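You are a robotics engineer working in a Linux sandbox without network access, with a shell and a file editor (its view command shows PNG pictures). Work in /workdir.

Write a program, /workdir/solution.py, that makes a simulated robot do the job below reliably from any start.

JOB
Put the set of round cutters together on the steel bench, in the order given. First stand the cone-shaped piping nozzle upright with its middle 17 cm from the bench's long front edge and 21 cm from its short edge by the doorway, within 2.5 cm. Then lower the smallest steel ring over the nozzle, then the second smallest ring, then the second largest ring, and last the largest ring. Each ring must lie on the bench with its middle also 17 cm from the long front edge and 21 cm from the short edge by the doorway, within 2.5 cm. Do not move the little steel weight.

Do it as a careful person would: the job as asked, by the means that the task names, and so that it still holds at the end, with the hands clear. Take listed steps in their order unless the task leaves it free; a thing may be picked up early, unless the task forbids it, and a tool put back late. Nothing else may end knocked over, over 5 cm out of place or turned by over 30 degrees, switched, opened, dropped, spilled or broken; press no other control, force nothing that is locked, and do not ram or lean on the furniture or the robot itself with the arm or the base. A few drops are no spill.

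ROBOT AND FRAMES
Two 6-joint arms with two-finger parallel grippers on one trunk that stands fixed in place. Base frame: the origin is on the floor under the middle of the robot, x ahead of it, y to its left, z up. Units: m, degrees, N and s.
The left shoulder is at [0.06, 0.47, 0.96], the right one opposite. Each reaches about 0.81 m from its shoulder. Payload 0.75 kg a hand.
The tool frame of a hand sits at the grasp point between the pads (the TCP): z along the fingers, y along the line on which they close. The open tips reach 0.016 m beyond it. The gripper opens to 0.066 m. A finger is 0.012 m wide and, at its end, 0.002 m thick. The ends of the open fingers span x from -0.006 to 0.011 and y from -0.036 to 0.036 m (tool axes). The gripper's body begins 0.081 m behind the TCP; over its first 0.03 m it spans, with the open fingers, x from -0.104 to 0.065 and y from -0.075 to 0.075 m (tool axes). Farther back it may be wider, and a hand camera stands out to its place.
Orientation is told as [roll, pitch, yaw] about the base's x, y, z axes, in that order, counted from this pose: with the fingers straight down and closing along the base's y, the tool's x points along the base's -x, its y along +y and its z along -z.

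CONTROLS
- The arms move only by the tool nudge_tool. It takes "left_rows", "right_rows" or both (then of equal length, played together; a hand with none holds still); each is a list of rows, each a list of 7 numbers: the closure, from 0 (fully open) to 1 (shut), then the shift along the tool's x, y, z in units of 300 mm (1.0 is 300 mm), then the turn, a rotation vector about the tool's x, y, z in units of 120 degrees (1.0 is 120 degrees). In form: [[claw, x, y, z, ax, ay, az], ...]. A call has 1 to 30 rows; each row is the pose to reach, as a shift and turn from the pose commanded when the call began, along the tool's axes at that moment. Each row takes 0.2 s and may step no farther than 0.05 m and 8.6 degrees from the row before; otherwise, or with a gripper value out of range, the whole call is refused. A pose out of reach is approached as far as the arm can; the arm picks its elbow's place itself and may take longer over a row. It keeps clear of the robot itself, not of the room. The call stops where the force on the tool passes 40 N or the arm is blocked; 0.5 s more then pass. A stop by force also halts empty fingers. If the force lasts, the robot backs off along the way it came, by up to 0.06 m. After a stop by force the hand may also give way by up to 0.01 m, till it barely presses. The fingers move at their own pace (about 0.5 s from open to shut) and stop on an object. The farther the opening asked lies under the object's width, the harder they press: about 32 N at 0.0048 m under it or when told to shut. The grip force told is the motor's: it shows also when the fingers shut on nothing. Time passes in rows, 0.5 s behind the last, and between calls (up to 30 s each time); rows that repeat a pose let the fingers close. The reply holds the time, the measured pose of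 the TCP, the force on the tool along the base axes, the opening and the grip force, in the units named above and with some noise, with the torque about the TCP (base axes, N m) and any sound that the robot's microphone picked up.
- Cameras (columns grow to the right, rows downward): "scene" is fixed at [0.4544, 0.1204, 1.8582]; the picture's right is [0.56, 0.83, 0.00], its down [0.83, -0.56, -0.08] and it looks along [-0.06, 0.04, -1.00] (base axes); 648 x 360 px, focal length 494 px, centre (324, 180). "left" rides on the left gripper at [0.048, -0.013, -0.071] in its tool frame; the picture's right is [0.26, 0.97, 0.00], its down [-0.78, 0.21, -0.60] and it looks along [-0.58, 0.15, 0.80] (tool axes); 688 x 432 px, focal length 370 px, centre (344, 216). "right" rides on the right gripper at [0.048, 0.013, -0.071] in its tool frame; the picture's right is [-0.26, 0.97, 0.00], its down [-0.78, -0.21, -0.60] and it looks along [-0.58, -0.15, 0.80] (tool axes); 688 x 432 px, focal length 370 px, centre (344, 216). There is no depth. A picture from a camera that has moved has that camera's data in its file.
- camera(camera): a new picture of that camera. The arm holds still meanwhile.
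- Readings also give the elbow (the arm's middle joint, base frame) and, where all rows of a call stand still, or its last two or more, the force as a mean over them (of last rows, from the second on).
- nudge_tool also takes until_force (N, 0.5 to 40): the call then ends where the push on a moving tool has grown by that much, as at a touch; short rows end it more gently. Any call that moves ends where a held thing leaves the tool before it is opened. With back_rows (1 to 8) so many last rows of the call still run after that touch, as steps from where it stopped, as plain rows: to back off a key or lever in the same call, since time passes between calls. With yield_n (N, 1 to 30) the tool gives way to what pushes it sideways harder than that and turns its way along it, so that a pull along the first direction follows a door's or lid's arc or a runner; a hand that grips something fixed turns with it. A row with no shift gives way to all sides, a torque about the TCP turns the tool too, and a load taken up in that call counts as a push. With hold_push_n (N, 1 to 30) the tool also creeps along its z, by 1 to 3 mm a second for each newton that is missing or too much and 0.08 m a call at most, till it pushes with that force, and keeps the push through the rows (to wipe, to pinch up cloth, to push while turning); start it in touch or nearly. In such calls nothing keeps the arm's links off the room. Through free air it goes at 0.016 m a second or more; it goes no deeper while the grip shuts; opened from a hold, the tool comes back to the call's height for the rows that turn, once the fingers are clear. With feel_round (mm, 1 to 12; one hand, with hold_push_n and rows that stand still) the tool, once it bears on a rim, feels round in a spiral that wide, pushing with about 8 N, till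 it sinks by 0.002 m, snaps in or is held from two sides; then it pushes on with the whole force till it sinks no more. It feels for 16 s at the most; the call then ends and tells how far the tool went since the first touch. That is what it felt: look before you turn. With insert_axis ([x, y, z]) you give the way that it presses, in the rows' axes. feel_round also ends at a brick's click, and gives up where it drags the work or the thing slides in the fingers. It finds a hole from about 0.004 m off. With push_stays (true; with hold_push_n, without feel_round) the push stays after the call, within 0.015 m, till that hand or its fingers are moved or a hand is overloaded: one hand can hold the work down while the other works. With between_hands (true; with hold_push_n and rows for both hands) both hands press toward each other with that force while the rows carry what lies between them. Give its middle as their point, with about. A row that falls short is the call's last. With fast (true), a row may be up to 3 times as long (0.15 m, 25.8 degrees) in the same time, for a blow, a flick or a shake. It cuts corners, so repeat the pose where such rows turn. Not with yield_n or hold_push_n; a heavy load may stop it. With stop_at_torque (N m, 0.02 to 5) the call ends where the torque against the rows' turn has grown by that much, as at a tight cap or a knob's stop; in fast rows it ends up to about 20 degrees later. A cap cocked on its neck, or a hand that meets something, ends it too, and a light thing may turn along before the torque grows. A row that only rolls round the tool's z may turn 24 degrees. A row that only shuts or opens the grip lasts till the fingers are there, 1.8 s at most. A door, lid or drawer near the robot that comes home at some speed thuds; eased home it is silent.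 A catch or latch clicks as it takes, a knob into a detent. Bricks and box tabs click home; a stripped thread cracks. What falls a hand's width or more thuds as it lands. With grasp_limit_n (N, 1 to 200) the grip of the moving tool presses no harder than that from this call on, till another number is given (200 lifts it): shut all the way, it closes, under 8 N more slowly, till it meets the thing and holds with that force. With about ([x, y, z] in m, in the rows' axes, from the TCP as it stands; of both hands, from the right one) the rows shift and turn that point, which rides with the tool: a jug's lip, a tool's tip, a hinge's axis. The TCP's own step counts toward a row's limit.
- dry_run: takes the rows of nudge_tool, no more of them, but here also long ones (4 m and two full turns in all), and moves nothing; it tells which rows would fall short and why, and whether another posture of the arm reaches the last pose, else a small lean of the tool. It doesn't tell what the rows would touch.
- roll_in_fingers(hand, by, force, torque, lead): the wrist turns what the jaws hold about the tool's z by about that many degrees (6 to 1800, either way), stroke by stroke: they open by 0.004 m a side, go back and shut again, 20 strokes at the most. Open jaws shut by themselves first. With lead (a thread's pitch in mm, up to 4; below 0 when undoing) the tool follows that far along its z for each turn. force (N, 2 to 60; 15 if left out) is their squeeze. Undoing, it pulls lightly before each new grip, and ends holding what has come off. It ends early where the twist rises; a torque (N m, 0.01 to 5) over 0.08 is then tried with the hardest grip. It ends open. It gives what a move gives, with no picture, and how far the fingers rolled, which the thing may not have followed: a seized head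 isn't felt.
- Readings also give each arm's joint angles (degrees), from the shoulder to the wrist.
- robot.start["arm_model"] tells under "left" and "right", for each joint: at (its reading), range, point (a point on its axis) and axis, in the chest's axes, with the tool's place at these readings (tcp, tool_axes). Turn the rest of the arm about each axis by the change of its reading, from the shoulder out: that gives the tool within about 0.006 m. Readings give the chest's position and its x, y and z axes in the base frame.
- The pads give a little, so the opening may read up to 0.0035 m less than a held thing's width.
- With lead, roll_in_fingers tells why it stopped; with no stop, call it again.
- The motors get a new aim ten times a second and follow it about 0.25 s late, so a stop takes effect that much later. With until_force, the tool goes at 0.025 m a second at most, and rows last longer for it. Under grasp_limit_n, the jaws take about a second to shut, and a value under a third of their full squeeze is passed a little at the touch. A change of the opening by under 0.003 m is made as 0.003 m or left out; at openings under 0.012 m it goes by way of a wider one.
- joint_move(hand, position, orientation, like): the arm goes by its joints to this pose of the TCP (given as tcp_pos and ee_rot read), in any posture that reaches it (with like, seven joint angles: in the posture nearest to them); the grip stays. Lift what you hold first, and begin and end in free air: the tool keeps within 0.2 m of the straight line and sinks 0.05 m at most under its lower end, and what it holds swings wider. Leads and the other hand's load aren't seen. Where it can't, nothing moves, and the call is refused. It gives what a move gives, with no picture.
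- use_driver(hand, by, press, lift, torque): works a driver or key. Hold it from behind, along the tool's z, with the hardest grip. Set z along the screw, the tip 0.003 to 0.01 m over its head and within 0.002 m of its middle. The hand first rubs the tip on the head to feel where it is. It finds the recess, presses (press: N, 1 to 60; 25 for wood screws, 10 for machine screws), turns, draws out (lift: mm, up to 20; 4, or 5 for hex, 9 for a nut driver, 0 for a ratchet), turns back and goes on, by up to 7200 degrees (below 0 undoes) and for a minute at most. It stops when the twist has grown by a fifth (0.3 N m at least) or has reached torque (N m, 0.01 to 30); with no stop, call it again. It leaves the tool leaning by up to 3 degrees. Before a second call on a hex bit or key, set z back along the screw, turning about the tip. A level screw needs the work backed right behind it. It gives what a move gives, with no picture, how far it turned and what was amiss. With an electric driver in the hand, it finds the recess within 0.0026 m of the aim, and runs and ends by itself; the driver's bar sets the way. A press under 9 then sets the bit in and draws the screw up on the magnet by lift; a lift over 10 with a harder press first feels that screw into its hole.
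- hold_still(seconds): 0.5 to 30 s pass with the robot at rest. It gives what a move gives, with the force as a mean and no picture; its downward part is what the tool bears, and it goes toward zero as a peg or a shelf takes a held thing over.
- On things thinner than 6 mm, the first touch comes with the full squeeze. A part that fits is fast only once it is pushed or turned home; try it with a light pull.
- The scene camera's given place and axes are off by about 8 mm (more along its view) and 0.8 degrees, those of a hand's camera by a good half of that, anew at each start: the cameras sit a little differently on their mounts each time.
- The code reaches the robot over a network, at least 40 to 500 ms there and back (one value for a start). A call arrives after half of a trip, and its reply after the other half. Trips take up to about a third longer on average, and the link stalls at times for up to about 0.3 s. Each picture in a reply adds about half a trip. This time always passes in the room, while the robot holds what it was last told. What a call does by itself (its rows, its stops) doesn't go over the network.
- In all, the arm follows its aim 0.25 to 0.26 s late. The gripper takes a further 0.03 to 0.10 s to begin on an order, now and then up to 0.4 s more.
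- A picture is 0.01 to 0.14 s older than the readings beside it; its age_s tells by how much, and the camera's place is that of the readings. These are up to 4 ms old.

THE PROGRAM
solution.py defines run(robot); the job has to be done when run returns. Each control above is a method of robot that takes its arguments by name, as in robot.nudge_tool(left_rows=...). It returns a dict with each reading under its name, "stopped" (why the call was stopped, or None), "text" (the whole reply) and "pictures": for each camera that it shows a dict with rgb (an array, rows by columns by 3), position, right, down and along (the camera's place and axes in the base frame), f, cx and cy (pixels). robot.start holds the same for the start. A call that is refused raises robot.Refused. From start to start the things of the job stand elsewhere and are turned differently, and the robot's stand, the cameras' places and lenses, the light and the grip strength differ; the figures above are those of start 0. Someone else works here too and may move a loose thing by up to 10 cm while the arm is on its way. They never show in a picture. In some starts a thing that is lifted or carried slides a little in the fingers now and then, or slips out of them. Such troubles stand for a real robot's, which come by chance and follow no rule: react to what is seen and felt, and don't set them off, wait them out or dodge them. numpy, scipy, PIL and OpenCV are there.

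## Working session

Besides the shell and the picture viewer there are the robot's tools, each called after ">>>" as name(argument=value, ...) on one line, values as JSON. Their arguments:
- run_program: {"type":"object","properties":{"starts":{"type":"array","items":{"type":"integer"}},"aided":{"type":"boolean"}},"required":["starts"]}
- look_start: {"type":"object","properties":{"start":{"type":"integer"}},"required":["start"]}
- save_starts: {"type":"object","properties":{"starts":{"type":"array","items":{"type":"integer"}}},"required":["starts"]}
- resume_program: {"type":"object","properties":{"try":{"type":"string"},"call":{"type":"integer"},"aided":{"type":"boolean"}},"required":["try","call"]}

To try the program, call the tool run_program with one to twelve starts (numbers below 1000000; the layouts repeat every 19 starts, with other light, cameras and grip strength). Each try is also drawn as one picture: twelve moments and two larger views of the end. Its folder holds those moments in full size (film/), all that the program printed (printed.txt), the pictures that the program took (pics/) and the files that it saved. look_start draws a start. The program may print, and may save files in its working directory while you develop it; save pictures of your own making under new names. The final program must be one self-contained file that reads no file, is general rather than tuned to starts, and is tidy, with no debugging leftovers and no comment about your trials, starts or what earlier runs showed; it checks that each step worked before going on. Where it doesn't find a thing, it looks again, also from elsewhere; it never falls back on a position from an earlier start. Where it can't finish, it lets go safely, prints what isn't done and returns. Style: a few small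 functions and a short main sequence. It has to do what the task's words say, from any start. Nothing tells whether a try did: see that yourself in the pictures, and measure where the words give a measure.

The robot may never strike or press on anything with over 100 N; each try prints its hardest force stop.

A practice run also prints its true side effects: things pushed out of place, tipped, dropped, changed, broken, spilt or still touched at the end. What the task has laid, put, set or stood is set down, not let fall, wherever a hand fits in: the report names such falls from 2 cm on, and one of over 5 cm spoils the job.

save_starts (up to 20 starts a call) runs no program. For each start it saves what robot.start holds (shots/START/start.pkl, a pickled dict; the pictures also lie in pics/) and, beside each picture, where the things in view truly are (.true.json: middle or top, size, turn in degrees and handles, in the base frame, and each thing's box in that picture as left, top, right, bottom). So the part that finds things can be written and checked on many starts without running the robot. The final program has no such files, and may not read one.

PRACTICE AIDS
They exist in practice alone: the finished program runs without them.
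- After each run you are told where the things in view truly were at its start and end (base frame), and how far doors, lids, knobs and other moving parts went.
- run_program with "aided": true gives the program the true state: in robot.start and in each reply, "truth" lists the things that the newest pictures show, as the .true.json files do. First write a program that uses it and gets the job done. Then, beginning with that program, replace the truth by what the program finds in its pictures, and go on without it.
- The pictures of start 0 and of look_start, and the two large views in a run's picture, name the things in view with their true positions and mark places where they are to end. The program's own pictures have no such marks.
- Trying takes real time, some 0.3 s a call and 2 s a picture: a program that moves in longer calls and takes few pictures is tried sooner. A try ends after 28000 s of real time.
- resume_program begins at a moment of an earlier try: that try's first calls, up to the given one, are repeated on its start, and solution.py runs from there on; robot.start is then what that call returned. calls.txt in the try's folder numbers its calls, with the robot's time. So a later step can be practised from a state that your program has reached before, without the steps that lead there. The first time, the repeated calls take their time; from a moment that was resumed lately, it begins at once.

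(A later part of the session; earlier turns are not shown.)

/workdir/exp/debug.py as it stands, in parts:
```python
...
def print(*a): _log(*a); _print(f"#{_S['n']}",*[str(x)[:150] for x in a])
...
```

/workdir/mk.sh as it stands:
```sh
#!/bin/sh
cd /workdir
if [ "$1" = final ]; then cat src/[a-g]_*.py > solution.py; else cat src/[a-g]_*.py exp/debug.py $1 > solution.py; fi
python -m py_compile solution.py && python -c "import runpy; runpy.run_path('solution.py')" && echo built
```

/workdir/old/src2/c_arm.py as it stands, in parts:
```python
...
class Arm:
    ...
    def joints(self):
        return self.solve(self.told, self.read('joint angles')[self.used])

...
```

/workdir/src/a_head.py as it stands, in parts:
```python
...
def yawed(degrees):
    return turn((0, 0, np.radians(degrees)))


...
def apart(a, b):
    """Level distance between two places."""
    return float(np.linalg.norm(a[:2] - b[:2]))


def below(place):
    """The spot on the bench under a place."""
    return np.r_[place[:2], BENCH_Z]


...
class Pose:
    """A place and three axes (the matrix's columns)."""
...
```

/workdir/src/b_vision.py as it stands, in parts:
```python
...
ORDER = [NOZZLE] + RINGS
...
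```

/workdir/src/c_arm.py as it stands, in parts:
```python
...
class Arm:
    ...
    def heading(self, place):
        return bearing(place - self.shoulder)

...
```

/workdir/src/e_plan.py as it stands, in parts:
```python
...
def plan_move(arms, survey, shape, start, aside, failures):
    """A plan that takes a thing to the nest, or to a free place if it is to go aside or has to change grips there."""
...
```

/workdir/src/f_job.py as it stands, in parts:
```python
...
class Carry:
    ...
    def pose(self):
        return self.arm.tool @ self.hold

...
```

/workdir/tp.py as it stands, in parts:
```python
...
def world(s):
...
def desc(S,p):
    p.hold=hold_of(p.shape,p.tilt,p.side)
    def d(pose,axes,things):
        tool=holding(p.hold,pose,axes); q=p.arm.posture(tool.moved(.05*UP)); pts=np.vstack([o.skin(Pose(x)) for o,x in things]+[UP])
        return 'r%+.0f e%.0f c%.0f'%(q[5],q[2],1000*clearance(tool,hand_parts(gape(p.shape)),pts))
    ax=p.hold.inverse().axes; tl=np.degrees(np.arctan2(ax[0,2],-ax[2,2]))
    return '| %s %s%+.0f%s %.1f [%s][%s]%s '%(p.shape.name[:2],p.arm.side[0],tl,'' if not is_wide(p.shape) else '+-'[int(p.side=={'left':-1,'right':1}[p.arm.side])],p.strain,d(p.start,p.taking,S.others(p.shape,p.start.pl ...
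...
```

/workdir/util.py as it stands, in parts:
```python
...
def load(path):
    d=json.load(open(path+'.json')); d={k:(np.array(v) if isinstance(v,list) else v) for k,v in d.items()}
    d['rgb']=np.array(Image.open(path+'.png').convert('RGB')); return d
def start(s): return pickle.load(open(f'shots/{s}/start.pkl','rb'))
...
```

```bash
cd /workdir && ./mk.sh final && cmp solution.py old/final_037.py && echo same; ls runs/038_start82 runs/038_start73; sed -n 1,140p runs/038_start73/log.txt | cut -c1-200
```

```text
built
same
runs/038_start73:
calls.txt
data.pkl
film
film.png
joints.pkl
log.txt
pics
printed.txt
solution.py

runs/038_start82:
calls.txt
data.pkl
film
film.png
joints.pkl
log.txt
pics
printed.txt
solution.py
   joint_move left None [5.7, -32.4, 0.0, 114.3, 0.1, 99.1, -0.1]
   joint_move right None [6.2, -32.2, 0.0, 114.2, -0.1, 99.3, 0.1]
SURVEY goal [550.  164.2] nest off [0. 0.] {'44': [638, 240], '64': [498, 92], '74': [408, 86], '54': [412, 196]} [[540, 330], [686, 382]] t 28 call 3
PLAN nozzle l +20/0 s0.4
    [540. 330. 900.] [550.  164.2] offset [0. 0. 0.] twist [0. 0. 0.]
 #4 l inspect z89 err [ 0.8 -0.4  0.1] 0.2 F [3 0 6] o65.9
   pic0 nozzle sup 0.73 share 1.00 d [ 6.7 -1.4 -3.1] [-4.1 -0.3  0.1] lean 4 inspect
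   pic0 nozzle sup 0.73 share 1.00 d [ 0.1 -0.   0. ] [-0.1 -0.1 -0.2] lean 4 is_false_nozzle
   pic0 weight sup 0.42 share 1.00 d [-0.8  0.3  0.4] [ 0.7 -0.8  0. ] lean 1 is_false_nozzle
 #7 l take z68 err [0.7 0.7 2.4] 0.2 F [1 0 5] o42.0
 #8 l take z53 err [ 0.2 -0.   0.1] 0.2 F [3 1 6] o42.0
   pic1 nozzle sup 0.73 share 1.00 d [-5.9 -1.   4.7] [1.2 2.  4.3] lean 2 take
 #10 l take z30 err [-0.5 -0.1 -0.5] 0.5 F [2 0 6] o42.0
 #12 l take z67 err [-0.9  0.9 -2.3] 0.4 F [ 0  1 -9] o19.5
 #13 l set_down z62 err [-1.6  0.5 -1.1] 0.3 F [-23   0  -5] o19.5
   pic2 nozzle sup 0.72 share 0.85 d [-0.6 -0.5  0.7] [ 0.2  0.  -1. ] lean 2 check
   pic2 nozzle sup 0.70 share 0.85 d [ 2.5 -1.9 -0.3] [-0.7 -1.3 -1.2] lean 1 check
 #15 l set_down z38 err [-0.4 -0.3 -2.4] 0.3 F [ 3 -1  6] o19.5
 #16 l sink z30 err [ 0.   0.  -0.6] 0.1 F [ 3 -1  6] o19.5
 #17 l sink z24 err [0.8 0.2 3. ] 0.4 F [ 1  0 10] o19.5
 #19 l let_go z69 err [ 0.   1.  -0.2] 0.2 F [ 7  0 -5] o42.4
 #21 l park z190 err [-1.8 -0.4  3.2] 0.7 F [10 -1  6] o65.9
SURVEY goal [550.  164.2] nest off [ 8.  -2.2] {'64': [498, 92], '44': [638, 240], '54': [412, 196], '74': [408, 86]} [[688, 382]] t 165 call 22
SURVEY goal [550.  164.2] nest off [0. 0.] {'44': [638, 240], '74': [408, 86], '64': [498, 92], '54': [412, 196]} [[558, 162], [688, 382]] t 184 call 23
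PLAN nozzle l +20/0 s0.4
    [558. 162. 900.] [550.  164.2] offset [ 6.2  5.3 -4.6] twist [3.9 1.4 0. ]
 #24 l inspect z85 err [ 0.4  0.2 -1.9] 0.4 F [3 0 7] o65.9
   pic3 nozzle sup 0.66 share 1.00 d [ 1.8  1.4 -0.4] [ 1.  -0.7 -4.4] lean 1 inspect
   pic3 nozzle sup 0.67 share 1.00 d [ 0.4 -0.1 -0.3] [ 0.1 -0.1 -0. ] lean 1 is_false_nozzle
   pic3 weight sup 0.39 share 1.00 d [ 4.6  0.1 -6.4] [ 1.  -1.3  0. ] lean 2 is_false_nozzle
   pic3 44 mm ring sup 0.31 share 0.85 d [-24.6 -16.   38. ] [-2.1 -0.5 -0. ] lean 2 is_false_nozzle
   pic3 54 mm ring sup 0.38 share 0.83 d [-23.4 -13.1  36.8] [3.5 0.2 0. ] lean 3 is_false_nozzle
   pic3 64 mm ring sup 0.44 share 0.79 d [-27.6 -15.9  36.8] [ 7.  4. -0.] lean 8 is_false_nozzle
   pic3 74 mm ring sup 0.34 share 0.80 d [ -7.4 -30.4  22. ] [ 4.5  4.5 -0. ] lean 6 is_false_nozzle
 #27 l take z67 err [ 0.3 -0.9  1.1] 0.1 F [2 0 6] o42.0
 #28 l take z53 err [-0.4 -1.1  1. ] 0.2 F [3 0 7] o42.0
   pic4 nozzle sup 0.70 share 1.00 d [ 1.4 -3.7  0.2] [-2.2 -2.3 -1. ] lean 3 take
 #30 l take z25 err [ 0.8  0.1 -0.4] 0.2 F [-1  0  4] o42.0
 #33 l let_go z70 err [-1.2  0.8 -0.6] 0.3 F [ 8  1 -6] o41.6
Trouble: the fingers did not get the nozzle
 #35 l park z190 err [-1.7 -0.8  2. ] 0.8 F [10 -2  6] o65.5
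SURVEY goal [550.  164.2] nest off [0. 0.] {'44': [638, 240], '64': [498, 92], '54': [412, 196], '74': [408, 88]} [[534, 190], [688, 382]] t 279 call 36
PLAN nozzle l +15/0 s1.1
    [534. 190. 900.] [550.  164.2] offset [ 6.9  5.2 -5.2] twist [2.6 1.5 0. ]
 #37 l inspect z89 err [-0.2  0.7 -2.2] 0.3 F [3 1 6] o65.5
   pic5 nozzle sup 0.72 share 1.00 d [-1.6 -1.2  1.9] [ -0.4  -0.6 -22.8] lean 1 inspect
   pic5 nozzle sup 0.72 share 1.00 d [-0.1  0.   0.3] [-0.2 -0.1 -0.1] lean 1 is_false_nozzle
   pic5 weight sup 0.46 share 1.00 d [10.7 -5.7 -6. ] [-0.7 -1.3 -0. ] lean 1 is_false_nozzle
 #40 l take z69 err [ 0.5 -1.5  2.4] 0.3 F [ 3 -1  7] o43.7
 #41 l take z55 err [-0.  -1.1  0.3] 0.1 F [3 0 6] o43.7
   pic6 nozzle sup 0.80 share 1.00 d [-5.8 -0.1  4.4] [0.8 2.7 0.5] lean 3 take
 #43 l take z30 err [-0.6 -0.  -0.9] 0.2 F [4 2 6] o43.7
 #45 l take z66 err [-1.7  0.7 -2.4] 0.5 F [ 0  0 -9] o19.1
 #46 l set_down z61 err [-0.8 -0.3  0.8] 0.3 F [-24   0  -6] o19.1
   pic7 nozzle sup 0.80 share 0.86 d [-0.2 -0.7  0.8] [ 0.2  0.2 -1.3] lean 1 check
   pic7 nozzle sup 0.79 share 0.88 d [-0.1 -0.8  0.6] [ 0.2  0.3 -1.5] lean 2 check
 #48 l set_down z36 err [-1.  -0.8 -4.3] 0.4 F [ 4 -1  4] o19.1
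 #49 l set_down z36 err [-1.4 -0.2 -3.8] 0.4 F [ 1 -1 -8] o19.1
 #50 l set_down z36 err [ 0.4 -0.   2.5] 0.1 F [11 -1 -4] o19.1
 #51 l sink z34 err [-0.2  0.3 -0.8] 0.1 F [ 3 -1  5] o19.1
 #52 l sink z28 err [-0.1  0.7  0.2] 0.3 F [4 0 7] o19.1
 #53 l sink z23 err [ 0.4 -0.   2.3] 0.2 F [-12   0   6] o19.1
 #54 l sink z20 err [1.1 0.1 3.4] 0.7 F [ 9  1 14] o19.7
 #56 l let_go z69 err [-1.1 -0.3 -2.1] 0.3 F [-1  0 -9] o41.8
 #58 l park z190 err [-1.  -1.2  2.9] 1.0 F [10 -1  6] o65.7
SURVEY goal [550.  164.2] nest off [ 8.  -2.2] {'44': [638, 240], '64': [498, 92], '74': [408, 86], '54': [412, 196]} [[688, 382]] t 415 call 59
PLAN 44 mm  l -30/0 s1.6
    [638. 240. 900.] [558. 162.] offset [ 4.5  4.8 -3.9] twist [2.8 2.2 0. ]
 #61 l inspect z104 err [-0.5 -0.3 -5.9] 0.5 F [-22  -2  -4] o65.7
   pic8 44 mm ring sup 0.82 share 1.00 d [-9.  -2.6  9.9] [-0.7  2.   0. ] lean 2 inspect
   pic8 44 mm ring sup 0.82 share 1.00 d [-0. -0.  0.] [-0.1  0.   0. ] lean 2 is_false_ring
   pic8 54 mm ring sup 0.80 share 1.00 d [-0.4  1.1 -1.2] [ 2.8  1.  -0.1] lean 4 is_false_ring
 #63 l read_nest z114 err [-0.7  0.5  2.4] 0.4 F [0 0 5] o65.7
   pic9 nozzle sup 0.66 share 1.00 d [ 0.2  2.2 -6.3] [  0.   -0.4 -23.6] lean 0 read_nest
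 #66 l take z71 err [-1.6  0.6  0.1] 0.2 F [-20  -2  -1] o61.7
 #67 l take z58 err [ 1.  -0.6  0.2] 0.2 F [-21  -1  -2] o61.7
   pic10 44 mm ring sup 0.81 share 1.00 d [ 0.3  0.8 -0.7] [ 0.1 -0.1 -0. ] lean 0 take
 #69 l take z31 err [0.5 0.4 0.9] 0.3 F [-21  -1  -1] o61.7
 #71 l take z73 err [-0.3  0.6 -0.3] 0.4 F [-1  0 -9] o42.4
 #72 l bring_over z86 err [-0.9  0.1  0.2] 0.1 F [ 0  0 -9] o42.4
   pic11 44 mm ring sup 0.72 share 0.88 d [ 0.9 -0.8  0.6] [-0.  -0.5 -0. ] lean 0 check
   pic11 44 mm ring sup 0.71 share 0.88 d [ 0.9 -0.8  0.6] [-0.1 -0.5 -0. ] lean 0 check
 #74 l bring_over z83 err [ 0.1  1.  -0.3] 0.2 F [24  5  2] o42.4
   pic12 44 mm ring sup 0.71 share 0.89 d [ 0.4  0.1 -0.2] [-0.1  0.1  0. ] lean 1 check
   pic12 44 mm ring sup 0.72 share 0.89 d [ 0.4  0.2 -0.2] [-0.1  0.   0. ] lean 0 check
   pic12 Nestno sup 0.72 share 1.00 d [-0.2 -0.1  0.2] [0.  0.1 0. ] lean 0 follow_nest
      foot [ 1.5  1.1 13.3] askew 0.7 
   pic12 nozzle sup 0.74 share 1.00 d [0.  0.  0.1] [ 0.  -0.  -1.7] lean 0 follow_nest
      foot [ 1.4  1.  13.2] askew 0.7 
 #76 l sink z78 err [-0.3 -0.1  0.5] 0.4 F [23  4  1] o42.4
   pic13 44 mm ring sup 0.75 share 0.88 d [-0.2 -0.1 -0. ] [-0.  0.  0.] lean 1 check
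   pic13 44 mm ring sup 0.75 share 0.88 d [-0.2 -0.1 -0. ] [-0.1  0.   0. ] lean 1 check
   pic13 Nestno sup 0.78 share 1.00 d [0.  0.1 1.3] [-0.1  0.1 -0. ] lean 0 follow_nest
      foot [-0.2 -0.2  7.4] askew 0.6 
   pic13 nozzle sup 0.77 share 1.00 d [0.  0.  0.1] [-0.   0.  -0.7] lean 0 follow_nest
      foot [-0.3 -0.2  7.2] askew 0.6 
 #78 l sink z73 err [-1.  -0.8 -1.6] 0.4 F [-15  -3  -2] o42.4
 #79 l sink z66 err [0.7 0.6 1.2] 0.4 F [4 2 5] o42.4
 #80 l sink z63 err [-0.2  0.7  0.4] 0.3 F [3 1 5] o42.4
 #81 l sink z58 err [ 0.2 -0.5 -1.7] 0.1 F [-1 -1  3] o42.4
 #82 l sink z51 err [-0.4 -0.2 -0.2] 0.2 F [4 0 6] o42.4
   pic14 44 mm ring sup 0.74 share 0.88 d [-0.1 -0.3  0.1] [ 0.2 -0.1 -0. ] lean 0 thread
THREAD 44 True [ -0.4  -0.1 -19.7]
 #84 l sink z46 err [-0.2 -0.4 -0.8] 0.0 F [3 1 6] o42.4
 #85 l sink z40 err [-0.4 -0.1 -1.6] 0.1 F [3 0 6] o42.4
 #86 l sink z34 err [ 0.4  0.3 -0.3] 0.1 F [4 1 8] o42.4
 #87 l sink z28 err [1.8 0.4 4.7] 0.6 F [ 8  2 12] o42.4
 #89 l let_go z71 err [ 0.3 -0.4  0.9] 0.1 F [21  3  0] o61.5
 #91 l confirm z108 err [0.4 0.1 2.7] 0.3 F [-12  -1  -1] o65.9
   pic15 Nest44 sup 0.81 share 1.00 d [ 0.3 -0.7  5.8] [ 0.1  0.2 -0. ] lean 0 seek_at_nest
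 #93 l park z190 err [-1.6  0.3  1.9] 0.8 F [9 1 5] o65.9
SURVEY goal [550.  164.2] nest off [ 8.  -2.2] {'64': [498, 92], '74': [408, 86], '54': [412, 196]} [[688, 382]] t 619 call 94
PLAN 54 mm  l -25/0 s1.3
    [412. 196. 900.] [558. 162.] offset [-1.2  5.5 -0.2] twist [4.1 0.6 0. ]
 #95 l inspect z109 err [-0.1 -0.6 -0.8] 0.3 F [1 2 7] o65.9
   pic16 54 mm ring sup 0.85 share 1.00 d [ 4.4 -0.7  6.4] [-0.2 -1.2 -0. ] lean 1 inspect
   pic16 54 mm ring sup 0.86 share 1.00 d [ 0. -0.  0.] [-0.1 -0.1 -0. ] lean 1 is_false_ring
   pic16 64 mm ring sup 0.83 share 1.00 d [ 0.2  0.6 -1.6] [ 1.5 -0.5  0. ] lean 2 is_false_ring
 #97 l read_nest z115 err [-0.5 -0.5 -3. ] 0.3 F [-15  -2  -2] o65.9
   pic17 Nest44 sup 0.88 share 1.00 d [-4.8 -0.7  1.1] [ 0.1  0.8 -0. ] lean 1 read_nest
   pic17 nozzle sup 0.70 share 1.00 d [-0.1  0.9 -0.2] [ 0.4 -0.  24.6] lean 1 read_nest
 #100 l take z73 err [-0.8  1.9  3.2] 0.3 F [0 2 7] o65.9
 #101 l take z60 err [ 0.4 -1.8 -1.5] 0.3 F [1 1 6] o65.9
   pic18 54 mm ring sup 0.86 share 1.00 d [ 1.6  0.6 -1.2] [0.2 0.6 0. ] lean 1 take
 #103 l take z31 err [-0.5 -0.5  0.4] 0.2 F [0 0 6] o65.9
 #105 l take z70 err [-1.5  0.1 -1.5] 0.2 F [  1   1 -10] o50.4
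 #106 l bring_over z88 err [ 0.5  0.  -0. ] 0.2 F [-1  0 -9] o50.4
   pic19 54 mm ring sup 0.77 share 0.89 d [-2.2 -2.2 -0.5] [-0.1  0.1  0. ] lean 1 check
   pic19 54 mm ring sup 0.77 share 0.89 d [-2.2 -2.2 -0.5] [-0.1  0.1  0. ] lean 1 check
 #108 l bring_over z89 err [-1.  -0.4 -0.6] 0.4 F [-23  -4  -6] o50.4
   pic20 54 mm ring sup 0.77 share 0.89 d [-0.   0.1  0.1] [-0.3 -0.   0. ] lean 1 check
   pic20 54 mm ring sup 0.77 share 0.89 d [-0.   0.1  0. ] [-0.3 -0.   0. ] lean 1 check
   pic20 Nest44+no sup 0.69 share 1.00 d [ 0.3  0.1 -0.6] [ 0.2  0.3 -0. ] lean 1 follow_nest
      foot [-1.9  0.5 26. ] askew 0.6 TRUE [-2.  1. 27.] ERR [ 0.5 -0.8 -1. ] tilt 1
   pic20 Nest44 sup 0.73 share 1.00 d [ 0.1 -0.1  0.1] [-0.  0.  0.] lean 1 follow_nest
      foot [-2.   0.5 25.9] askew 0.6 TRUE [-2.  1. 27.] ERR [ 0.4 -0.7 -1.1] tilt 1
 #110 l sink z84 err [ 0.5  0.7 -0.1] 0.3 F [4 0 6] o50.4
 #111 l sink z79 err [-0.3  0.1 -1.9] 0.4 F [6 1 6] o50.4
 #112 l sink z72 err [-0.1  0.5 -0.4] 0.3 F [6 1 5] o50.4
   pic21 54 mm ring sup 0.78 share 0.88 d [0.3 0.2 1. ] [ 0.2 -0.1 -0. ] lean 1 check
```

```bash
cd /workdir && grep -v "pic" runs/038_start82/log.txt | cut -c1-200 | sed -n 1,260p
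```

```text
   joint_move left None [6.0, -32.1, 0.0, 114.2, -0.2, 98.8, 0.0]
   joint_move right None [6.2, -32.2, 0.0, 114.1, 0.0, 99.0, 0.1]
SURVEY goal [508.3 -21.3] nest off [0. 0.] {'44': [520, -106], '54': [432, -34], '64': [418, -126], '74': [352, -66]} [[594, 22], [752, -58]] t 24 call 3
PLAN nozzle l +45/0 s4.3
    [594.  22. 900.] [508.3 -21.3] offset [0. 0. 0.] twist [0. 0. 0.]
 #4 l inspect z85 err [-0.2 -1.3 -5.7] 0.7 F [-18  -2   0] o66.0
 #7 l take z67 err [-2.2 -0.8 -0.7] 0.4 F [-25   0  -3] o42.0
 #8 l take z56 err [ 0.5  0.2 -0.4] 0.4 F [-28   0  -3] o42.0
 #10 l take z32 err [-1.6  0.  -1.6] 0.4 F [-30  -1  -3] o42.0
 #12 l take z70 err [-2.3  0.4 -0.3] 0.4 F [ 1 -1 -8] o18.7
 #13 l set_down z73 err [-1.1 -0.8 -0. ] 0.3 F [-31  -4  -6] o18.7
 #15 l set_down z51 err [ 0.2 -0.7 -3.3] 0.5 F [4 1 6] o18.7
 #16 l set_down z51 err [ 0.5 -0.  -2.5] 0.1 F [ 7  0 -5] o18.7
 #17 l sink z43 err [0.4 0.7 5.3] 0.3 F [29  5  1] o18.7
 #19 l let_go z84 err [-1.7 -1.5 -0.4] 0.2 F [29  3  0] o41.8
 #21 l park z190 err [-3.   0.2  1.5] 0.8 F [11 -1  6] o65.8
SURVEY goal [508.3 -21.3] nest off [ -2.3 -12.7] {'44': [520, -106], '54': [432, -34], '64': [418, -126], '74': [352, -66]} [[752, -58]] t 167 call 22
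SURVEY goal [508.3 -21.3] nest off [0. 0.] {'44': [520, -106], '54': [432, -34], '64': [418, -126], '74': [352, -68]} [[506, -34], [752, -58]] t 188 call 23
PLAN nozzle r +30/0 s2.3
    [506. -34. 900.] [508.3 -21.3] offset [-2.4 -9.   5.9] twist [0. 0. 0.]
 #24 r inspect z91 err [-1.8  2.1 -1.4] 0.3 F [4 2 7] o66.0
 #27 r take z59 err [-1.2  0.1 -1.5] 0.5 F [-21   0  -1] o42.0
 #28 r take z46 err [ 0.3 -0.8  2.1] 0.5 F [-17   0  -1] o42.0
 #30 r take z23 err [ 0.8  1.4 -2.7] 0.1 F [-25  -2  -2] o42.0
 #31 r take z23 err [1.1 0.3 1.3] 0.2 F [ 4  2 -8] o42.0
 #33 r take z68 err [-0.7 -0.  -1.2] 0.3 F [ -2  -1 -10] o17.0
 #34 r set_down z64 err [0.6 1.3 2.1] 0.5 F [-9  0  1] o17.0
 #36 r set_down z38 err [ 0.1  0.1 -0.8] 0.1 F [6 1 7] o17.0
 #37 r sink z32 err [ 0.  -0.7 -1.5] 0.1 F [6 1 6] o17.0
 #38 r sink z26 err [ 0.9 -0.8  1.5] 0.3 F [14  1 10] o16.8
 #39 r sink z22 err [ 1.5 -1.2  4.5] 0.8 F [21  1 12] o17.0
 #41 r let_go z65 err [-0.7 -0.4  0.7] 0.2 F [27  2  0] o42.0
 #43 r park z190 err [-3.2  1.4  3.1] 1.0 F [10  1  6] o66.0
SURVEY goal [508.3 -21.3] nest off [3.7 1.3] {'44': [520, -106], '54': [432, -34], '64': [418, -126], '74': [352, -66]} [[752, -58]] t 329 call 44
PLAN 44 mm  r -30/0 s1.8
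    [ 520. -106.  900.] [512. -20.] offset [  5.3  -7.9 -10.3] twist [ 0.6 -0.2  0. ]
 #46 r inspect z98 err [-1.5  1.  -4.8] 0.7 F [-14   0   0] o66.0
PLAN 44 mm  r +40/0 s6.2 ASIDE
    [547.5 -51.1 900. ] [356.  56.] offset [ 5.3 -7.9 -1.3] twist [-1.4 -2.1  0. ]
 #49 r inspect z84 err [-1.4  0.  -1.6] 0.5 F [-20   3  -2] o66.0
PLAN 44 mm  r +40/0 s4.0 ASIDE
    [562.5  -7.6 900. ] [356.  56.] offset [ 5.3 -7.9  2.9] twist [-2.  -1.3  0. ]
 #51 r inspect z88 err [-1.4  1.1  0.5] 0.3 F [-21  -1  -2] o66.0
 #54 r take z57 err [ 1.8  1.8 -1.4] 0.4 F [-25   0  -2] o62.0
 #55 r take z45 err [ 2.2 -0.8  1.9] 0.3 F [-26  -1  -2] o62.0
 #57 r take z23 err [ 0.6 -1.6 -1.2] 0.4 F [-26   0  -2] o62.0
 #59 r take z78 err [-1.6  0.1 -4.1] 0.5 F [ -3   1 -10] o41.5
 #60 r set_down z77 err [ 0.5 -0.7  3.4] 0.2 F [24  0  0] o41.5
 #62 r set_down z35 err [-0.2  0.2  0.6] 0.3 F [ 5 -1  6] o41.5
 #63 r sink z31 err [-0.1  0.   0.3] 0.0 F [ 5 -1  6] o41.5
 #64 r sink z26 err [-0.2  0.3 -0.7] 0.1 F [2 0 6] o41.5
 #65 r sink z20 err [0.3 0.5 2.1] 0.3 F [4 0 7] o41.5
 #66 r sink z18 err [1.3 0.2 4.9] 0.7 F [ 0 -2  9] o41.5
 #68 r let_go z60 err [-0.2 -0.2  1.7] 0.1 F [20 -1 -3] o61.5
 #70 r park z190 err [-2.9 -2.1  2.9] 0.5 F [ 0  2 -9] o66.0
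SURVEY goal [508.3 -21.3] nest off [3.7 1.3] {'44': [350, 58], '54': [432, -34], '64': [418, -126], '74': [352, -66]} [[752, -58]] t 561 call 71
PLAN 44 mm  r -30/0 s2.0
    [350.  58. 900.] [512. -20.] offset [ 5.3 -7.9 -7.1] twist [-2.5 -0.6  0. ]
 #73 r inspect z101 err [-2.1  1.4 -6.4] 0.6 F [-20   0  -3] o66.0
 #75 r read_nest z107 err [-1.3  0.3  0. ] 0.4 F [-31  -2  -7] o66.0
 #78 r take z64 err [-2.4  1.2 -0.3] 0.3 F [-21   0  -3] o62.0
 #79 r take z51 err [0.8 0.  0.7] 0.2 F [-20  -1  -2] o62.0
 #81 r take z24 err [1.  0.4 0.3] 0.4 F [-21  -1   0] o62.0
 #83 r take z65 err [-1.  -0.5 -2.6] 0.4 F [ -2   0 -10] o42.5
 #84 r bring_over z78 err [-0.6  1.3 -3. ] 0.3 F [-25  -2  -7] o42.5
 #86 r bring_over z77 err [-0.2 -0.2 -0.4] 0.3 F [-33  -1  -8] o42.5
      foot [-0.4 -0.1 13.7] askew 0.9 
      foot [-0.4 -0.1 13.7] askew 0.9 
 #88 r sink z71 err [ 0.7  0.4 -0.1] 0.2 F [37  3  5] o42.5
      foot [0.1 0.8 8.6] askew 0.7 
      foot [0.1 0.8 8.7] askew 0.7 
 #90 r sink z66 err [-0.2  0.2 -0.2] 0.2 F [36  3  4] o42.5
 #91 r sink z61 err [-0.  -0.7  1.4] 0.2 F [35  3  4] o42.5
 #92 r sink z57 err [-0.  -1.5 -1.6] 0.5 F [-12  -2   1] o42.5
 #93 r sink z51 err [0.2 1.1 0.6] 0.4 F [ 1 -1  5] o42.5
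 #94 r sink z46 err [-1.   0.6 -5. ] 0.3 F [35  2  3] o42.5
THREAD 44 True [ -1.2  -0.4 -21.2]
 #96 r sink z36 err [ 0.1 -0.7  2.3] 0.1 F [33  2  3] o42.5
 #97 r sink z34 err [-0.2 -1.1  0.6] 0.3 F [-6 -1  3] o42.5
 #98 r sink z29 err [-0.6 -0.4  0.1] 0.3 F [6 0 6] o42.5
 #99 r sink z24 err [0.8 0.7 0.3] 0.1 F [8 1 9] o42.5
 #100 r sink z20 err [1.7 0.3 4.8] 0.8 F [21  3 15] o42.5
 #102 r let_go z61 err [ 0.3 -0.5  1.6] 0.2 F [28  1  1] o61.5
 #104 r confirm z103 err [-0.2  1.   3.8] 0.2 F [-17   0  -2] o66.0
 #107 r park z190 err [-0.9  0.9  2.9] 0.9 F [11  1  6] o66.0
SURVEY goal [508.3 -21.3] nest off [1.7 3.3] {'54': [432, -34], '64': [418, -126], '74': [352, -66]} [[752, -58]] t 825 call 108
PLAN 54 mm  r -30/0 s7.3
    [432. -34. 900.] [510. -18.] offset [ 6.7 -6.3 -5.3] twist [-1.9 -2.   0. ]
 #110 r inspect z103 err [-0.7  0.2 -3.2] 0.3 F [5 2 7] o66.0
 #112 r read_nest z106 err [-2.4  0.9 -0.3] 0.1 F [-28  -1  -6] o66.0
 #115 r take z63 err [-2.6  1.7  0.4] 0.5 F [4 2 7] o66.0
 #116 r take z50 err [ 0.1  0.3 -3.2] 0.1 F [-22  -2  -2] o66.0
 #118 r take z24 err [ 1.6 -0.7 -1.6] 0.0 F [-22  -3  -1] o66.0
 #120 r take z63 err [-0.2  0.4 -3.3] 0.7 F [-1  1 -9] o51.7
 #121 r bring_over z79 err [-1.8  0.2  1.2] 0.3 F [ -2  -1 -10] o51.7
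 #123 r bring_over z80 err [-0.5  1.1  2. ] 0.4 F [-33   0  -9] o51.7
      foot [-1.   0.3 27.9] askew 0.2 TRUE [-1.  0. 29.] ERR [-0.2  0.4 -1.1] tilt 0
      foot [-1.   0.3 27.5] askew 0.2 TRUE [-1.  0. 29.] ERR [-0.1  0.4 -1.5] tilt 0
 #125 r sink z77 err [-0.5 -0.2 -1. ] 0.1 F [-6  0  1] o51.7
 #126 r sink z71 err [-0.2 -0.6 -0.4] 0.3 F [6 2 7] o51.7
 #127 r sink z66 err [ 0.1  0.1 -1.2] 0.3 F [30  1  1] o51.7
      foot [ 0.2  0.3 10.9] askew 0.1 TRUE [ 0.  0. 12.] ERR [-0.   0.3 -1.1] tilt 0
      foot [ 0.1  0.3 10.8] askew 0.1 TRUE [ 0.  0. 12.] ERR [-0.1  0.4 -1.2] tilt 0
 #129 r sink z60 err [-0.4  0.2  2. ] 0.3 F [34  0  3] o51.7
 #130 r sink z56 err [-0.4 -0.8 -2.4] 0.2 F [11  0  6] o51.7
 #131 r sink z49 err [ 0.3  0.1 -2.2] 0.1 F [7 1 6] o51.7
 #132 r sink z42 err [-0.4  0.3 -0.7] 0.2 F [7 1 6] o51.7
 #133 r sink z36 err [0.3 0.8 1. ] 0.3 F [7 0 7] o51.7
 #134 r sink z34 err [0.8 0.  1.5] 0.1 F [6 1 7] o51.7
THREAD 54 True [  0.6   0.6 -18.5]
 #136 r sink z30 err [-1.5 -0.9 -2.2] 0.4 F [8 0 6] o51.7
 #137 r sink z23 err [-0.1 -0.1  0.6] 0.3 F [4 0 5] o51.7
 #138 r sink z19 err [2.1 0.  4.2] 0.9 F [23  1 13] o51.5
 #140 r let_go z61 err [-0.8 -2.3  1.2] 0.3 F [26 -1  1] o66.0
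 #142 r confirm z108 err [-0.9 -1.  -0.6] 0.3 F [-28  -1  -8] o66.0
 #145 r park z190 err [-1.2 -0.8  3. ] 0.8 F [10  0  8] o66.0
SURVEY goal [508.3 -21.3] nest off [1.7 3.3] {'64': [418, -126], '74': [352, -66]} [[752, -58]] t 1063 call 146
PLAN 64 mm  r -35/-1 s2.2
    [ 418. -126.  900.] [510. -18.] offset [ 8.2 -5.7 -0.3] twist [-2.1 -2.3  0. ]
 #147 r inspect z106 err [ 1.  -0.7 -1.3] 0.4 F [ 1 -1  6] o66.0
 #149 r read_nest z111 err [-0.2 -1.1 -0.3] 0.1 F [-15   1  -2] o66.0
 #152 r take z75 err [0.7 1.6 1.3] 0.5 F [ 2 -2  6] o28.0
 #153 r take z62 err [ 0.6  1.1 -0.5] 0.4 F [-1 -1  6] o28.0
 #155 r take z38 err [-0.6  0.3 -1.4] 0.3 F [-14   1   1] o28.0
 #157 r take z77 err [-1.2 -0.1 -2.1] 0.3 F [ -1   1 -10] o4.3
 #158 r bring_over z91 err [-0.4 -0.   0.1] 0.2 F [ -3  -1 -11] o4.3
 #160 r bring_over z88 err [-0.7 -0.6  0.9] 0.2 F [-27   2  -7] o4.3
      foot [-0.2 -0.8 25.2] askew 1.6 TRUE [-1. -2. 27.] ERR [ 0.2  1.2 -1.9] tilt 2
      foot [-0.3 -1.1 25.6] askew 1.6 TRUE [-1. -2. 27.] ERR [ 0.2  1.  -1.4] tilt 2
 #162 r sink z84 err [-0.3 -0.4 -0.3] 0.3 F [5 0 7] o4.0
 #163 r sink z79 err [ 0.1 -0.3 -1. ] 0.3 F [ 6 -2  6] o4.0
 #164 r sink z73 err [ 0.2  1.8 -0.4] 0.4 F [5 0 7] o4.0
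      foot [-1.5  1.3  9.4] askew 2.2 TRUE [-3.  1. 10.] ERR [ 0.9  0.2 -0.6] tilt 3
      foot [-1.4  1.2  9.4] askew 2.2 TRUE [-3.  1. 10.] ERR [ 0.9  0.2 -0.6] tilt 3
 #166 r sink z68 err [ 0.1 -0.4 -0.6] 0.2 F [6 1 7] o4.0
 #167 r sink z62 err [ 0.5 -0.4 -0.4] 0.2 F [5 0 6] o4.0
 #168 r sink z57 err [-0.5  0.3 -1.9] 0.2 F [3 0 5] o4.0
 #169 r sink z50 err [-0.2  0.1  1.4] 0.2 F [5 0 7] o4.0
 #170 r sink z47 err [ 0.  -0.6 -0.9] 0.2 F [4 0 6] o4.0
THREAD 64 True [  0.5  -0.5 -16.8]
 #173 r let_go z87 err [-0.9  0.9  2.6] 0.4 F [25 -2  0] o14.0
 #175 r confirm z107 err [-2.4 -0.9  0.3] 0.2 F [-23   0  -5] o66.0
 #177 r park z190 err [-1.6  2.1  2.1] 0.8 F [10  2  6] o66.0
SURVEY goal [508.3 -21.3] nest off [1.7 3.3] {'74': [352, -66]} [[752, -58]] t 1259 call 178
PLAN 74 mm  r -35/-1 s1.8
    [352. -66. 900.] [510. -18.] offset [ 8.3 -2.5  0.9] twist [-2.5 -0.9  0. ]
 #179 r inspect z107 err [-1.8  0.1 -2.8] 0.6 F [-14   1  -2] o66.0
 #181 r read_nest z107 err [-0.1 -0.5 -1.2] 0.4 F [-21   1  -4] o66.0
 #184 r take z71 err [-2.9  1.4 -0. ] 0.2 F [-13   0  -1] o28.0
 #185 r take z58 err [0.9 1.1 0.3] 0.2 F [-15   0  -2] o28.0
 #187 r take z33 err [ 0.1  0.6 -1.3] 0.2 F [-14   0   0] o28.0
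 #189 r take z73 err [0.3 0.3 0.6] 0.2 F [ -1   1 -10] o4.5
 #190 r bring_over z89 err [-1.7 -1.7 -0.9] 0.4 F [  0   0 -10] o4.5
 #192 r bring_over z88 err [-0.9 -0.1 -1. ] 0.0 F [-26   3  -7] o4.5
      foot [-0.9 -0.5 25.1] askew 0.8 TRUE [-1. -1. 26.] ERR [-0.2  0.5 -0.9] tilt 0
      foot [-0.8 -0.6 24.9] askew 0.8 TRUE [-1. -1. 26.] ERR [-0.1  0.5 -1.1] tilt 0
 #194 r sink z82 err [-0.7  0.2 -2.2] 0.3 F [5 0 6] o4.5
 #195 r sink z75 err [ 0.5 -0.1  0.8] 0.3 F [6 0 6] o4.5
 #196 r sink z71 err [-0.6 -0.9 -4.5] 0.2 F [29 -2  1] o4.5
      foot [-0.  -1.2  4.7] askew 0.6 TRUE [ 0. -1.  5.] ERR [-0.2 -0.2 -0.3] tilt 1
      foot [ 0.1 -1.2  4.5] askew 0.6 TRUE [ 0. -1.  5.] ERR [-0.1 -0.2 -0.5] tilt 1
 #198 r sink z61 err [-1.4 -0.4  0.3] 0.2 F [-9  1  0] o4.5
 #199 r sink z57 err [0.1 0.2 4.9] 0.5 F [-20   2   3] o4.5
THREAD 74 False [-0.   0.3 -0.3]
 #200 r lower_over z88 err [-0.5  0.5 -6.5] 0.7 F [-27   4  -6] o4.5
      foot [-0.  -2.9 17.2] askew 0.5 TRUE [ 1. -3. 18.] ERR [-1.3  0.2 -0.8] tilt 0
      foot [ 1.  -2.3 17.2] askew 0.5 TRUE [ 1. -3. 18.] ERR [-0.3  0.7 -0.8] tilt 0
 #202 r sink z76 err [ 0.9 -0.9  3.6] 0.1 F [26 -4  2] o4.5
      foot [ 1.6  0.4 16.1] askew 0.4 TRUE [ 1.  0. 17.] ERR [ 0.2  0.3 -0.9] tilt 1
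      foot [ 1.6  0.4 16.2] askew 0.4 TRUE [ 1.  0. 17.] ERR [ 0.2  0.3 -0.8] tilt 1
 #204 r sink z75 err [-0.3 -0.7 -2.6] 0.2 F [30 -4  2] o4.5
 #205 r sink z67 err [-0.   0.2  0.5] 0.2 F [ 6 -2  7] o4.5
 #206 r sink z63 err [-0.6 -0.1  0. ] 0.2 F [ 1 -1  4] o4.5
 #207 r sink z58 err [ 0.2  0.1 -0.1] 0.1 F [ 4 -1  7] o4.5
 #208 r sink z53 err [-0.9  0.3 -0.2] 0.2 F [ 5 -1  7] o4.5
 #209 r sink z48 err [ 0.5  0.1 -1.5] 0.2 F [ 6 -1  5] o4.5
THREAD 74 True [  0.3   0.3 -17.2]
 #212 r let_go z87 err [-0.5  3.7  2.5] 0.8 F [24 -2  1] o14.5
 #214 r confirm z107 err [-1.3 -0.1 -1.3] 0.3 F [-25   1  -6] o65.8
 #216 r park z190 err [-1.3 -0.5  3.5] 0.8 F [11  1  6] o65.8
SURVEY goal [508.3 -21.3] nest off [1.7 3.3] {} [[752, -58]] t 1500 call 217
 #218 r read_nest z107 err [-1.3 -0.8 -5.1] 0.8 F [-24   0  -5] o65.8
 #220 r park z190 err [-0.7  1.   3.9] 0.8 F [9 0 8] o65.8
Done.
```

```bash
cd /workdir && export OMP_NUM_THREADS=1 OPENBLAS_NUM_THREADS=1 && cat > /tmp/f.py <<'E'
import pickle,glob,numpy as np
rows=[]
for f in glob.glob('runs/*/joints.pkl'):
    for j in pickle.load(open(f,'rb')):
        if 'F' in j: rows.append((j['q'][2],np.linalg.norm(j['F']),j['reach'],f))
e=np.array([r[:3] for r in rows]); print(len(e))
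for a in range(0,130,5):
    m=(e[:,0]>=a)&(e[:,0]<a+5)
    if m.any(): print(a,m.sum(),np.percentile(e[m,1],[50,90,100]).round())
E
python /tmp/f.py; grep -h -A0 "STOP" runs/0[23]*/log.txt | cut -c1-220 | tail -20; cat exp/drop.py exp/resume.py; cat /tmp/x.py
```

```text
6601
0 7 [ 8. 10. 11.]
5 7 [ 9. 19. 21.]
10 21 [17. 34. 38.]
15 20 [21. 33. 39.]
20 19 [33. 36. 39.]
25 41 [32. 35. 38.]
30 83 [28. 34. 38.]
35 173 [26. 32. 35.]
40 298 [11. 28. 33.]
45 554 [ 9. 26. 32.]
50 651 [ 9. 24. 32.]
55 727 [ 9. 24. 30.]
60 841 [ 9. 22. 29.]
65 762 [ 8. 21. 27.]
70 646 [ 8. 19. 25.]
75 383 [ 8. 18. 25.]
80 226 [ 8. 17. 21.]
85 185 [ 8. 17. 35.]
90 154 [ 8. 14. 22.]
95 139 [ 8. 15. 19.]
100 518 [11. 13. 18.]
105 55 [ 8. 14. 22.]
110 33 [11. 12. 14.]
115 33 [10. 12. 14.]
120 13 [ 7. 20. 24.]
125 9 [12. 18. 18.]
--
   STOP in move stopped in row 5 (left hand): the held thing left the tool; the commanded pose is now the measured one [ 2.8 -4.3  2.4]
--
   STOP in move stopped in row 5 (left hand): the held thing left the tool; the commanded pose is now the measured one [-10.5   4.7  -4.1]
--
   STOP in move stopped in row 6 (right hand): the held thing left the tool; the commanded pose is now the measured one [-3.6 -2.3 -2.6]
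--
   STOP in move stopped in row 8 (right hand): the held thing left the tool; the commanded pose is now the measured one [0.6 0.5 0.7]
--
   STOP in move stopped in row 5 (left hand): the held thing left the tool; the commanded pose is now the measured one [-3.   4.1 -1.6]
--
   STOP in move stopped in row 24 (right hand): the held thing left the tool; the commanded pose is now the measured one [-9.  -8.  -2.6]
--
   STOP in move stopped in row 24 (right hand): the force on the tool passed its limit at 40 N (the readings are from after the stop); the commanded pose is now the measured one [-13.1 -12.3  -5.1]
--
   STOP in move stopped in row 9 (left hand): the held thing left the tool; the commanded pose is now the measured one [-3.6  2.  -1.9]
--
   STOP in move stopped in row 5 (right hand): the held thing left the tool; the commanded pose is now the measured one [-2.1 -1.4 -1.2]
--
   STOP in move stopped in row 5 (left hand): the held thing left the tool; the commanded pose is now the measured one [-4.1  2.5 -1.8]

# practice only: let go of a carried thing at a random moment
_D=dict(left=None,rng=None,todo=None,rows=None)
_take,_letgo,_send2=Carry.take,Carry.let_go,Arm.send
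def take(self,pose):
    if _D['rng'] is None:
        _D['rng']=g=np.random.default_rng(int(abs(self.arm.robot.start['left_tcp_pos'][0])*1e4)+SEED)
        _D['todo']=[ORDER[k] for k in g.choice(5,size=DROPS,replace=False,p=ODDS)]; print('WILL DROP',[s.name for s in _D['todo']])
    _D['carry']=self
    if self.shape in _D['todo'] and self.plan.nests: _D['todo'].remove(self.shape); _D['rows']=int(_D['rng'].integers(3,13 if self.shape is NOZZLE else 24))
    _take(self,pose)
def let_go(self): _D['rows']=None; _letgo(self)
def send(self,aims,**k):
    c=_D.get('carry')
    if _D['rows'] is None or not c.origin: return _send2(self,aims,**k)
    if _D['rows']>=len(aims): _D['rows']-=len(aims); return _send2(self,aims,**k)
    n,_D['rows']=_D['rows'],None; aims=aims[:n+3]
    rows=[[self.claw if i<n else 1-min(gape(c.shape),0.066)/0.066,*(self.aim.local(a.place)/0.3).tolist(),*(np.degrees(turn_between(self.aim.axes,a.axes)@self.aim.axes)/120).tolist()] for i,a in enumerate(aims)]
    self.reading=self.robot.nudge_tool(**{f'{self.side}_rows':rows}); self.aim=self.told if self.reading['stopped'] else aims[-1]
    _send2(self,[self.aim]*4)
    print('DROPPED',c.shape.name,(c.pose.place-c.plan.end.place)*1000); raise Trouble('practice drop')
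Carry.take,Carry.let_go,Arm.send=take,let_go,send

_run1=_run
def _run(robot):
    st=pickle.load(open(f'/workdir/shots/{START}/start.pkl','rb')); cur=dict(robot.start); cur.pop('pictures',None)
    class R:
        start={**st}
        def __getattr__(s,k): return getattr(robot,k)
    r=R(); init=Job.__init__
    def __init__(self,rb):
        init(self,rb); R.start={**st,**cur}
        for a in self.arms: a.reading=R.start; a.aim=a.told
        SETUP(self)
    Job.__init__=__init__
    _run1(r)
SEED=0; DROPS=2; ODDS=[.25,.3,.15,.15,.15]
```

```bash
cd /workdir && export OMP_NUM_THREADS=1 OPENBLAS_NUM_THREADS=1 && cat > tfar.py <<'E'
from tp import *
def one(a):
    s,k,ang,d=a; shp=ORDER[k]
    arms,S,pl,upd=world(s); t=time.time()
    for o in ORDER[:k]: pl[o]=S.nest
    arm=min(arms,key=lambda a:apart(a.shoulder,pl[shp]))
    x=pl[shp]+yawed(arm.heading(pl[shp])+ang)@[d,0,0]; pose=Pose(x)
    out=f'{s:2d} {shp.name[:3]} {ang:+d} {d:.2f} reach {[round(apart(x,a.shoulder),3) for a in arms]}'
    for n in range(5):
        pl[shp]=below(pose.place); upd()
        try: p=plan_move(arms,S,shp,pose,False,[])
        except Trouble as e: out+=' FAIL'; break
        out+=desc(S,p)+'>%.2f '%apart(p.end.place,p.arm.shoulder); pose=p.end
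        if p.nests: break
    return out+' %.0fs'%(time.time()-t)
if __name__=='__main__':
    from multiprocessing import Pool
    with Pool(2) as p:
        for o in p.imap(one,eval(sys.argv[1])): print(o,flush=True)
E
time python tfar.py "[(s,k,0,d) for s,k in((5,0),(5,1),(14,0)) for d in (.01,.02,.03,.04)]+[(s,k,0,d) for s,k in((14,1),(6,0),(4,0)) for d in (.05,.06,.07)]+[(10,k,0,.1) for k in(1,3)]"
python - <<'E'
from util import *
s=start(5); m=s['arm_model']['right']
for k in m: print(k,m[k])
E
```

```text
 5 noz +0 0.01 reach [0.731, 0.856]| no l+50 6.3 [r+0 e25 c23][r-39 e64 c23] STAGE0 >0.64 | no r+40 2.4 [r-6 e40 c14][r-23 e47 c15] >0.66  7s
 5 noz +0 0.02 reach [0.741, 0.859]| no l+55 7.8 [r-22 e26 c14][r-75 e58 c14] STAGE0 >0.64 | no r+40 2.4 [r-6 e40 c14][r-23 e47 c15] >0.66  7s
 5 noz +0 0.03 reach [0.751, 0.862]| no l+55 9.8 [r+0 e19 c14][r-75 e58 c14] STAGE0 >0.64 | no r+40 2.4 [r-6 e40 c14][r-23 e47 c15] >0.66  7s
 5 noz +0 0.04 reach [0.761, 0.866]| no l+60 20.3 [r-24 e19 c6][r-86 e52 c6] STAGE0 >0.64 | no r+40 2.4 [r-6 e40 c14][r-23 e47 c15] >0.66  7s
 5 44  +0 0.01 reach [0.76, 0.74]| 44 r+55 15.1 [r+18 e28 c3][r-58 e51 c14] STAGE0 >0.68 | 44 r-40 4.8 [r+157 e37 c14][r+141 e45 c10] >0.66  6s
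 5 44  +0 0.02 reach [0.762, 0.75]| 44 r+55 21.1 [r-5 e21 c0][r-83 e55 c14] STAGE0 >0.63 | 44 r-35 4.0 [r+154 e55 c22][r+146 e37 c10] >0.66  7s
 5 44  +0 0.03 reach [0.764, 0.76]| 44 l+60 21.8 [r-19 e17 c6][r-85 e62 c6] STAGE0 >0.64 | 44 r+40 2.3 [r-6 e39 c14][r+5 e78 c23] STAGE0 >0.57 | 44 r-35 4.1 [r+147 e73 c22][r+146 e37 c10] >0.66  13s
 5 44  +0 0.04 reach [0.767, 0.77] FAIL 1s
14 noz +0 0.01 reach [0.742, 0.856]| no l+55 11.8 [r+21 e25 c14][r+74 e41 c7] >0.67  5s
14 noz +0 0.02 reach [0.752, 0.86]| no l+55 14.0 [r-0 e18 c14][r+74 e41 c7] >0.67  6s
14 noz +0 0.03 reach [0.762, 0.863]| no l+60 20.8 [r+23 e18 c6][r+82 e45 c6] >0.67  6s
14 noz +0 0.04 reach [0.772, 0.866] FAIL 1s
14 44  +0 0.05 reach [0.86, 0.744]| 44 r+60 18.8 [r+45 e25 c6][r+91 e52 c6] STAGE0 >0.63 | 44 r-30 5.6 [r-150 e45 c19][r-136 e32 c10] >0.64  7s
14 44  +0 0.06 reach [0.864, 0.754]| 44 r+60 27.2 [r+26 e26 c0][r+91 e52 c6] STAGE0 >0.63 | 44 r-30 5.6 [r-150 e45 c19][r-136 e32 c10] >0.64  8s
14 44  +0 0.07 reach [0.867, 0.764] FAIL 1s
 6 noz +0 0.05 reach [0.746, 0.735]| no l+55 9.0 [r+0 e24 c14][r+74 e40 c14] >0.67  5s
 6 noz +0 0.06 reach [0.756, 0.737]| no r+50 8.9 [r-3 e20 c14][r+54 e73 c14] STAGE0 >0.61 | no r+30 2.0 [r+13 e53 c19][r+33 e36 c14] >0.64  8s
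 6 noz +0 0.07 reach [0.766, 0.739]| no r+55 8.1 [r+17 e29 c12][r+76 e50 c14] STAGE0 >0.65 | no r+35 2.4 [r+15 e42 c23][r+48 e38 c16] >0.64  8s
 4 noz +0 0.05 reach [0.735, 0.724]| no r+50 5.9 [r-1 e31 c23][r-93 e54 c23] >0.57  1s
 4 noz +0 0.06 reach [0.745, 0.726]| no r+50 6.2 [r-2 e29 c23][r-93 e54 c23] >0.57  1s
 4 noz +0 0.07 reach [0.755, 0.728]| no r+55 6.2 [r-28 e34 c14][r-97 e56 c14] >0.57  1s
10 44  +0 0.10 reach [0.768, 0.809] FAIL 1s
10 64  +0 0.10 reach [0.677, 0.76]| 64 l-35+ 2.7 [r-165 e35 c18][r-160 e77 c30] >0.57  2s
at [59.78, 10.25, 0.0, 70.39, 0.04, 99.97, 59.63]
range [[-175.0, 175.0], [-104.0, 70.0], [0.0, 0.0], [2.0, 178.0], [-175.0, 175.0], [-105.0, 126.0], [-175.0, 175.0]]
point [[0.06, -0.47, -0.048], [0.06, -0.47, 0.0], [0.06, -0.47, 0.0], [0.1164, -0.3732, 0.2846], [0.2157, -0.2027, 0.3171], [0.2654, -0.1175, 0.3334], [0.2648, -0.1184, 0.2286]]
axis [[0.0, 0.0, 1.0], [-0.8641, 0.5034, 0.0], [0.0, 0.0, 0.0], [-0.8641, 0.5034, 0.0], [0.4967, 0.8526, 0.1625], [-0.8641, 0.5033, 0.0006], [-0.006, -0.009, -0.9999]]
slides [False, False, False, False, False, False, False]
tcp [0.2643, -0.1192, 0.1336]
tool_axes [[-1.0, -0.0019, 0.0052], [-0.002, 1.0, -0.009], [-0.0052, -0.009, -0.9999]]
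real	1m0.837s
user	1m50.734s
sys	0m0.233s
```

```bash
cd /workdir && cat vw.py; python - <<'E'
import pickle,numpy as np
L=pickle.load(open('runs/038_start73/data.pkl','rb'))
for i in (0,1,2,3,4,5,6,7):
    l=L[i]; t=[o for o in l['truth'] if 'nozzle' in o['name']]
    f=l['fits'][0]; R=f['pose'][1]
    print(i,f['by'],(f['pose'][0]*1000).round(1),'spin',round(np.degrees(np.arctan2(R[1,0],R[0,0]))%51.43,1),round(f['support'],2),t and (t[0]['centre'],t[0]['yaw'],round(t[0]['yaw']%51.43,1),t[0]['size']), 'cam',(l['camera'][0]*1000).round())
E
```

```text
import sys,glob,pickle
from util import *
exec(''.join(open(f).read() for f in sorted(glob.glob('src/[a-f]_*.py'))))
SH={s.name:s for s in ORDER+[WEIGHT,BOWL]}
def shp(x): return SH[x] if isinstance(x,str) else Nest([(SH[n],Pose(*p)) for n,p in x])
def view_of(d):
    pl,ax=d['camera']; v=View(dict(position=pl,right=ax[:,0],down=ax[:,1],along=ax[:,2],f=d['f'],cx=d['centre'][0]+.5,cy=d['centre'][1]+.5,rgb=cv2.imdecode(d['rgb'],1)))
    for f in Fingers(d['opening']).bodies(): v.block(Pose(*d['tool']).carry(f),4)
    return v
def overlay(d,v=None,fits=None):
    v=v or view_of(d); im=v.rgb.copy()
    for k,f in enumerate(fits or d['fits']):
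        v.screens=[(SH[n],Pose(*p)) for n,p in f['screens']]
        pts,px,n,w,vis=v.trace(shp(f['shape']),Pose(*f['pose']))
        for p,q in zip(px,vis): cv2.circle(im,tuple(int(x) for x in p+.5),1,[(0,255,0),(0,255,255),(255,255,0),(255,0,255),(255,255,255)][k%5] if q else (255,0,0),-1)
    return im
def log(run): return pickle.load(open(glob.glob(f'runs/*{run}/data.pkl')[-1],'rb'))
if __name__=='__main__':
    L=log(sys.argv[1]); ims=[]
    for a in sys.argv[2:]:
        d=L[int(a.rstrip('r'))]; im=view_of(d).rgb.copy() if a.endswith('r') else overlay(d); cv2.putText(im,a,(5,20),0,.7,(255,255,0),2); ims.append(im)
    while len(ims)%2: ims.append(ims[0]*0)
    save('pics/a.png',np.vstack([np.hstack(ims[i:i+2]) for i in range(0,len(ims),2)]))
0 inspect [546.7 328.6 896.9] spin 0.1 0.73 ([0.54, 0.332, 0.921], -115.0, 39.3, [0.024, 0.024, 0.042]) cam [ 415.  365. 1039.]
1 take [540.3 334.2 900.1] spin 4.4 0.73 ([0.54, 0.332, 0.921], -115.0, 39.3, [0.024, 0.024, 0.042]) cam [ 465.  355. 1003.]
2 check [554.6 170.3 935. ] spin 45.3 0.72 ([0.554, 0.169, 0.954], -125.0, 29.3, [0.024, 0.024, 0.042]) cam [ 486.  198. 1010.]
3 inspect [566.1 168.7 895. ] spin 47.1 0.66 ([0.556, 0.168, 0.921], -125.0, 29.3, [0.024, 0.024, 0.042]) cam [ 448.  224. 1032.]
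4 take [566.3 163.5 895. ] spin 46.1 0.7 ([0.556, 0.168, 0.921], -125.0, 29.3, [0.024, 0.024, 0.042]) cam [ 487.  200. 1003.]
5 inspect [539.3 194.  896.7] spin 28.6 0.72 ([0.534, 0.194, 0.921], -143.0, 11.3, [0.024, 0.024, 0.042]) cam [ 434.  247. 1042.]
6 take [532.7 194.7 900.5] spin 29.2 0.8 ([0.534, 0.194, 0.921], -143.0, 11.3, [0.024, 0.024, 0.042]) cam [ 469.  223. 1010.]
7 check [553.4 168.4 937.6] spin 28.1 0.8 ([0.553, 0.167, 0.957], -144.0, 10.3, [0.024, 0.024, 0.042]) cam [ 488.  194. 1017.]
```

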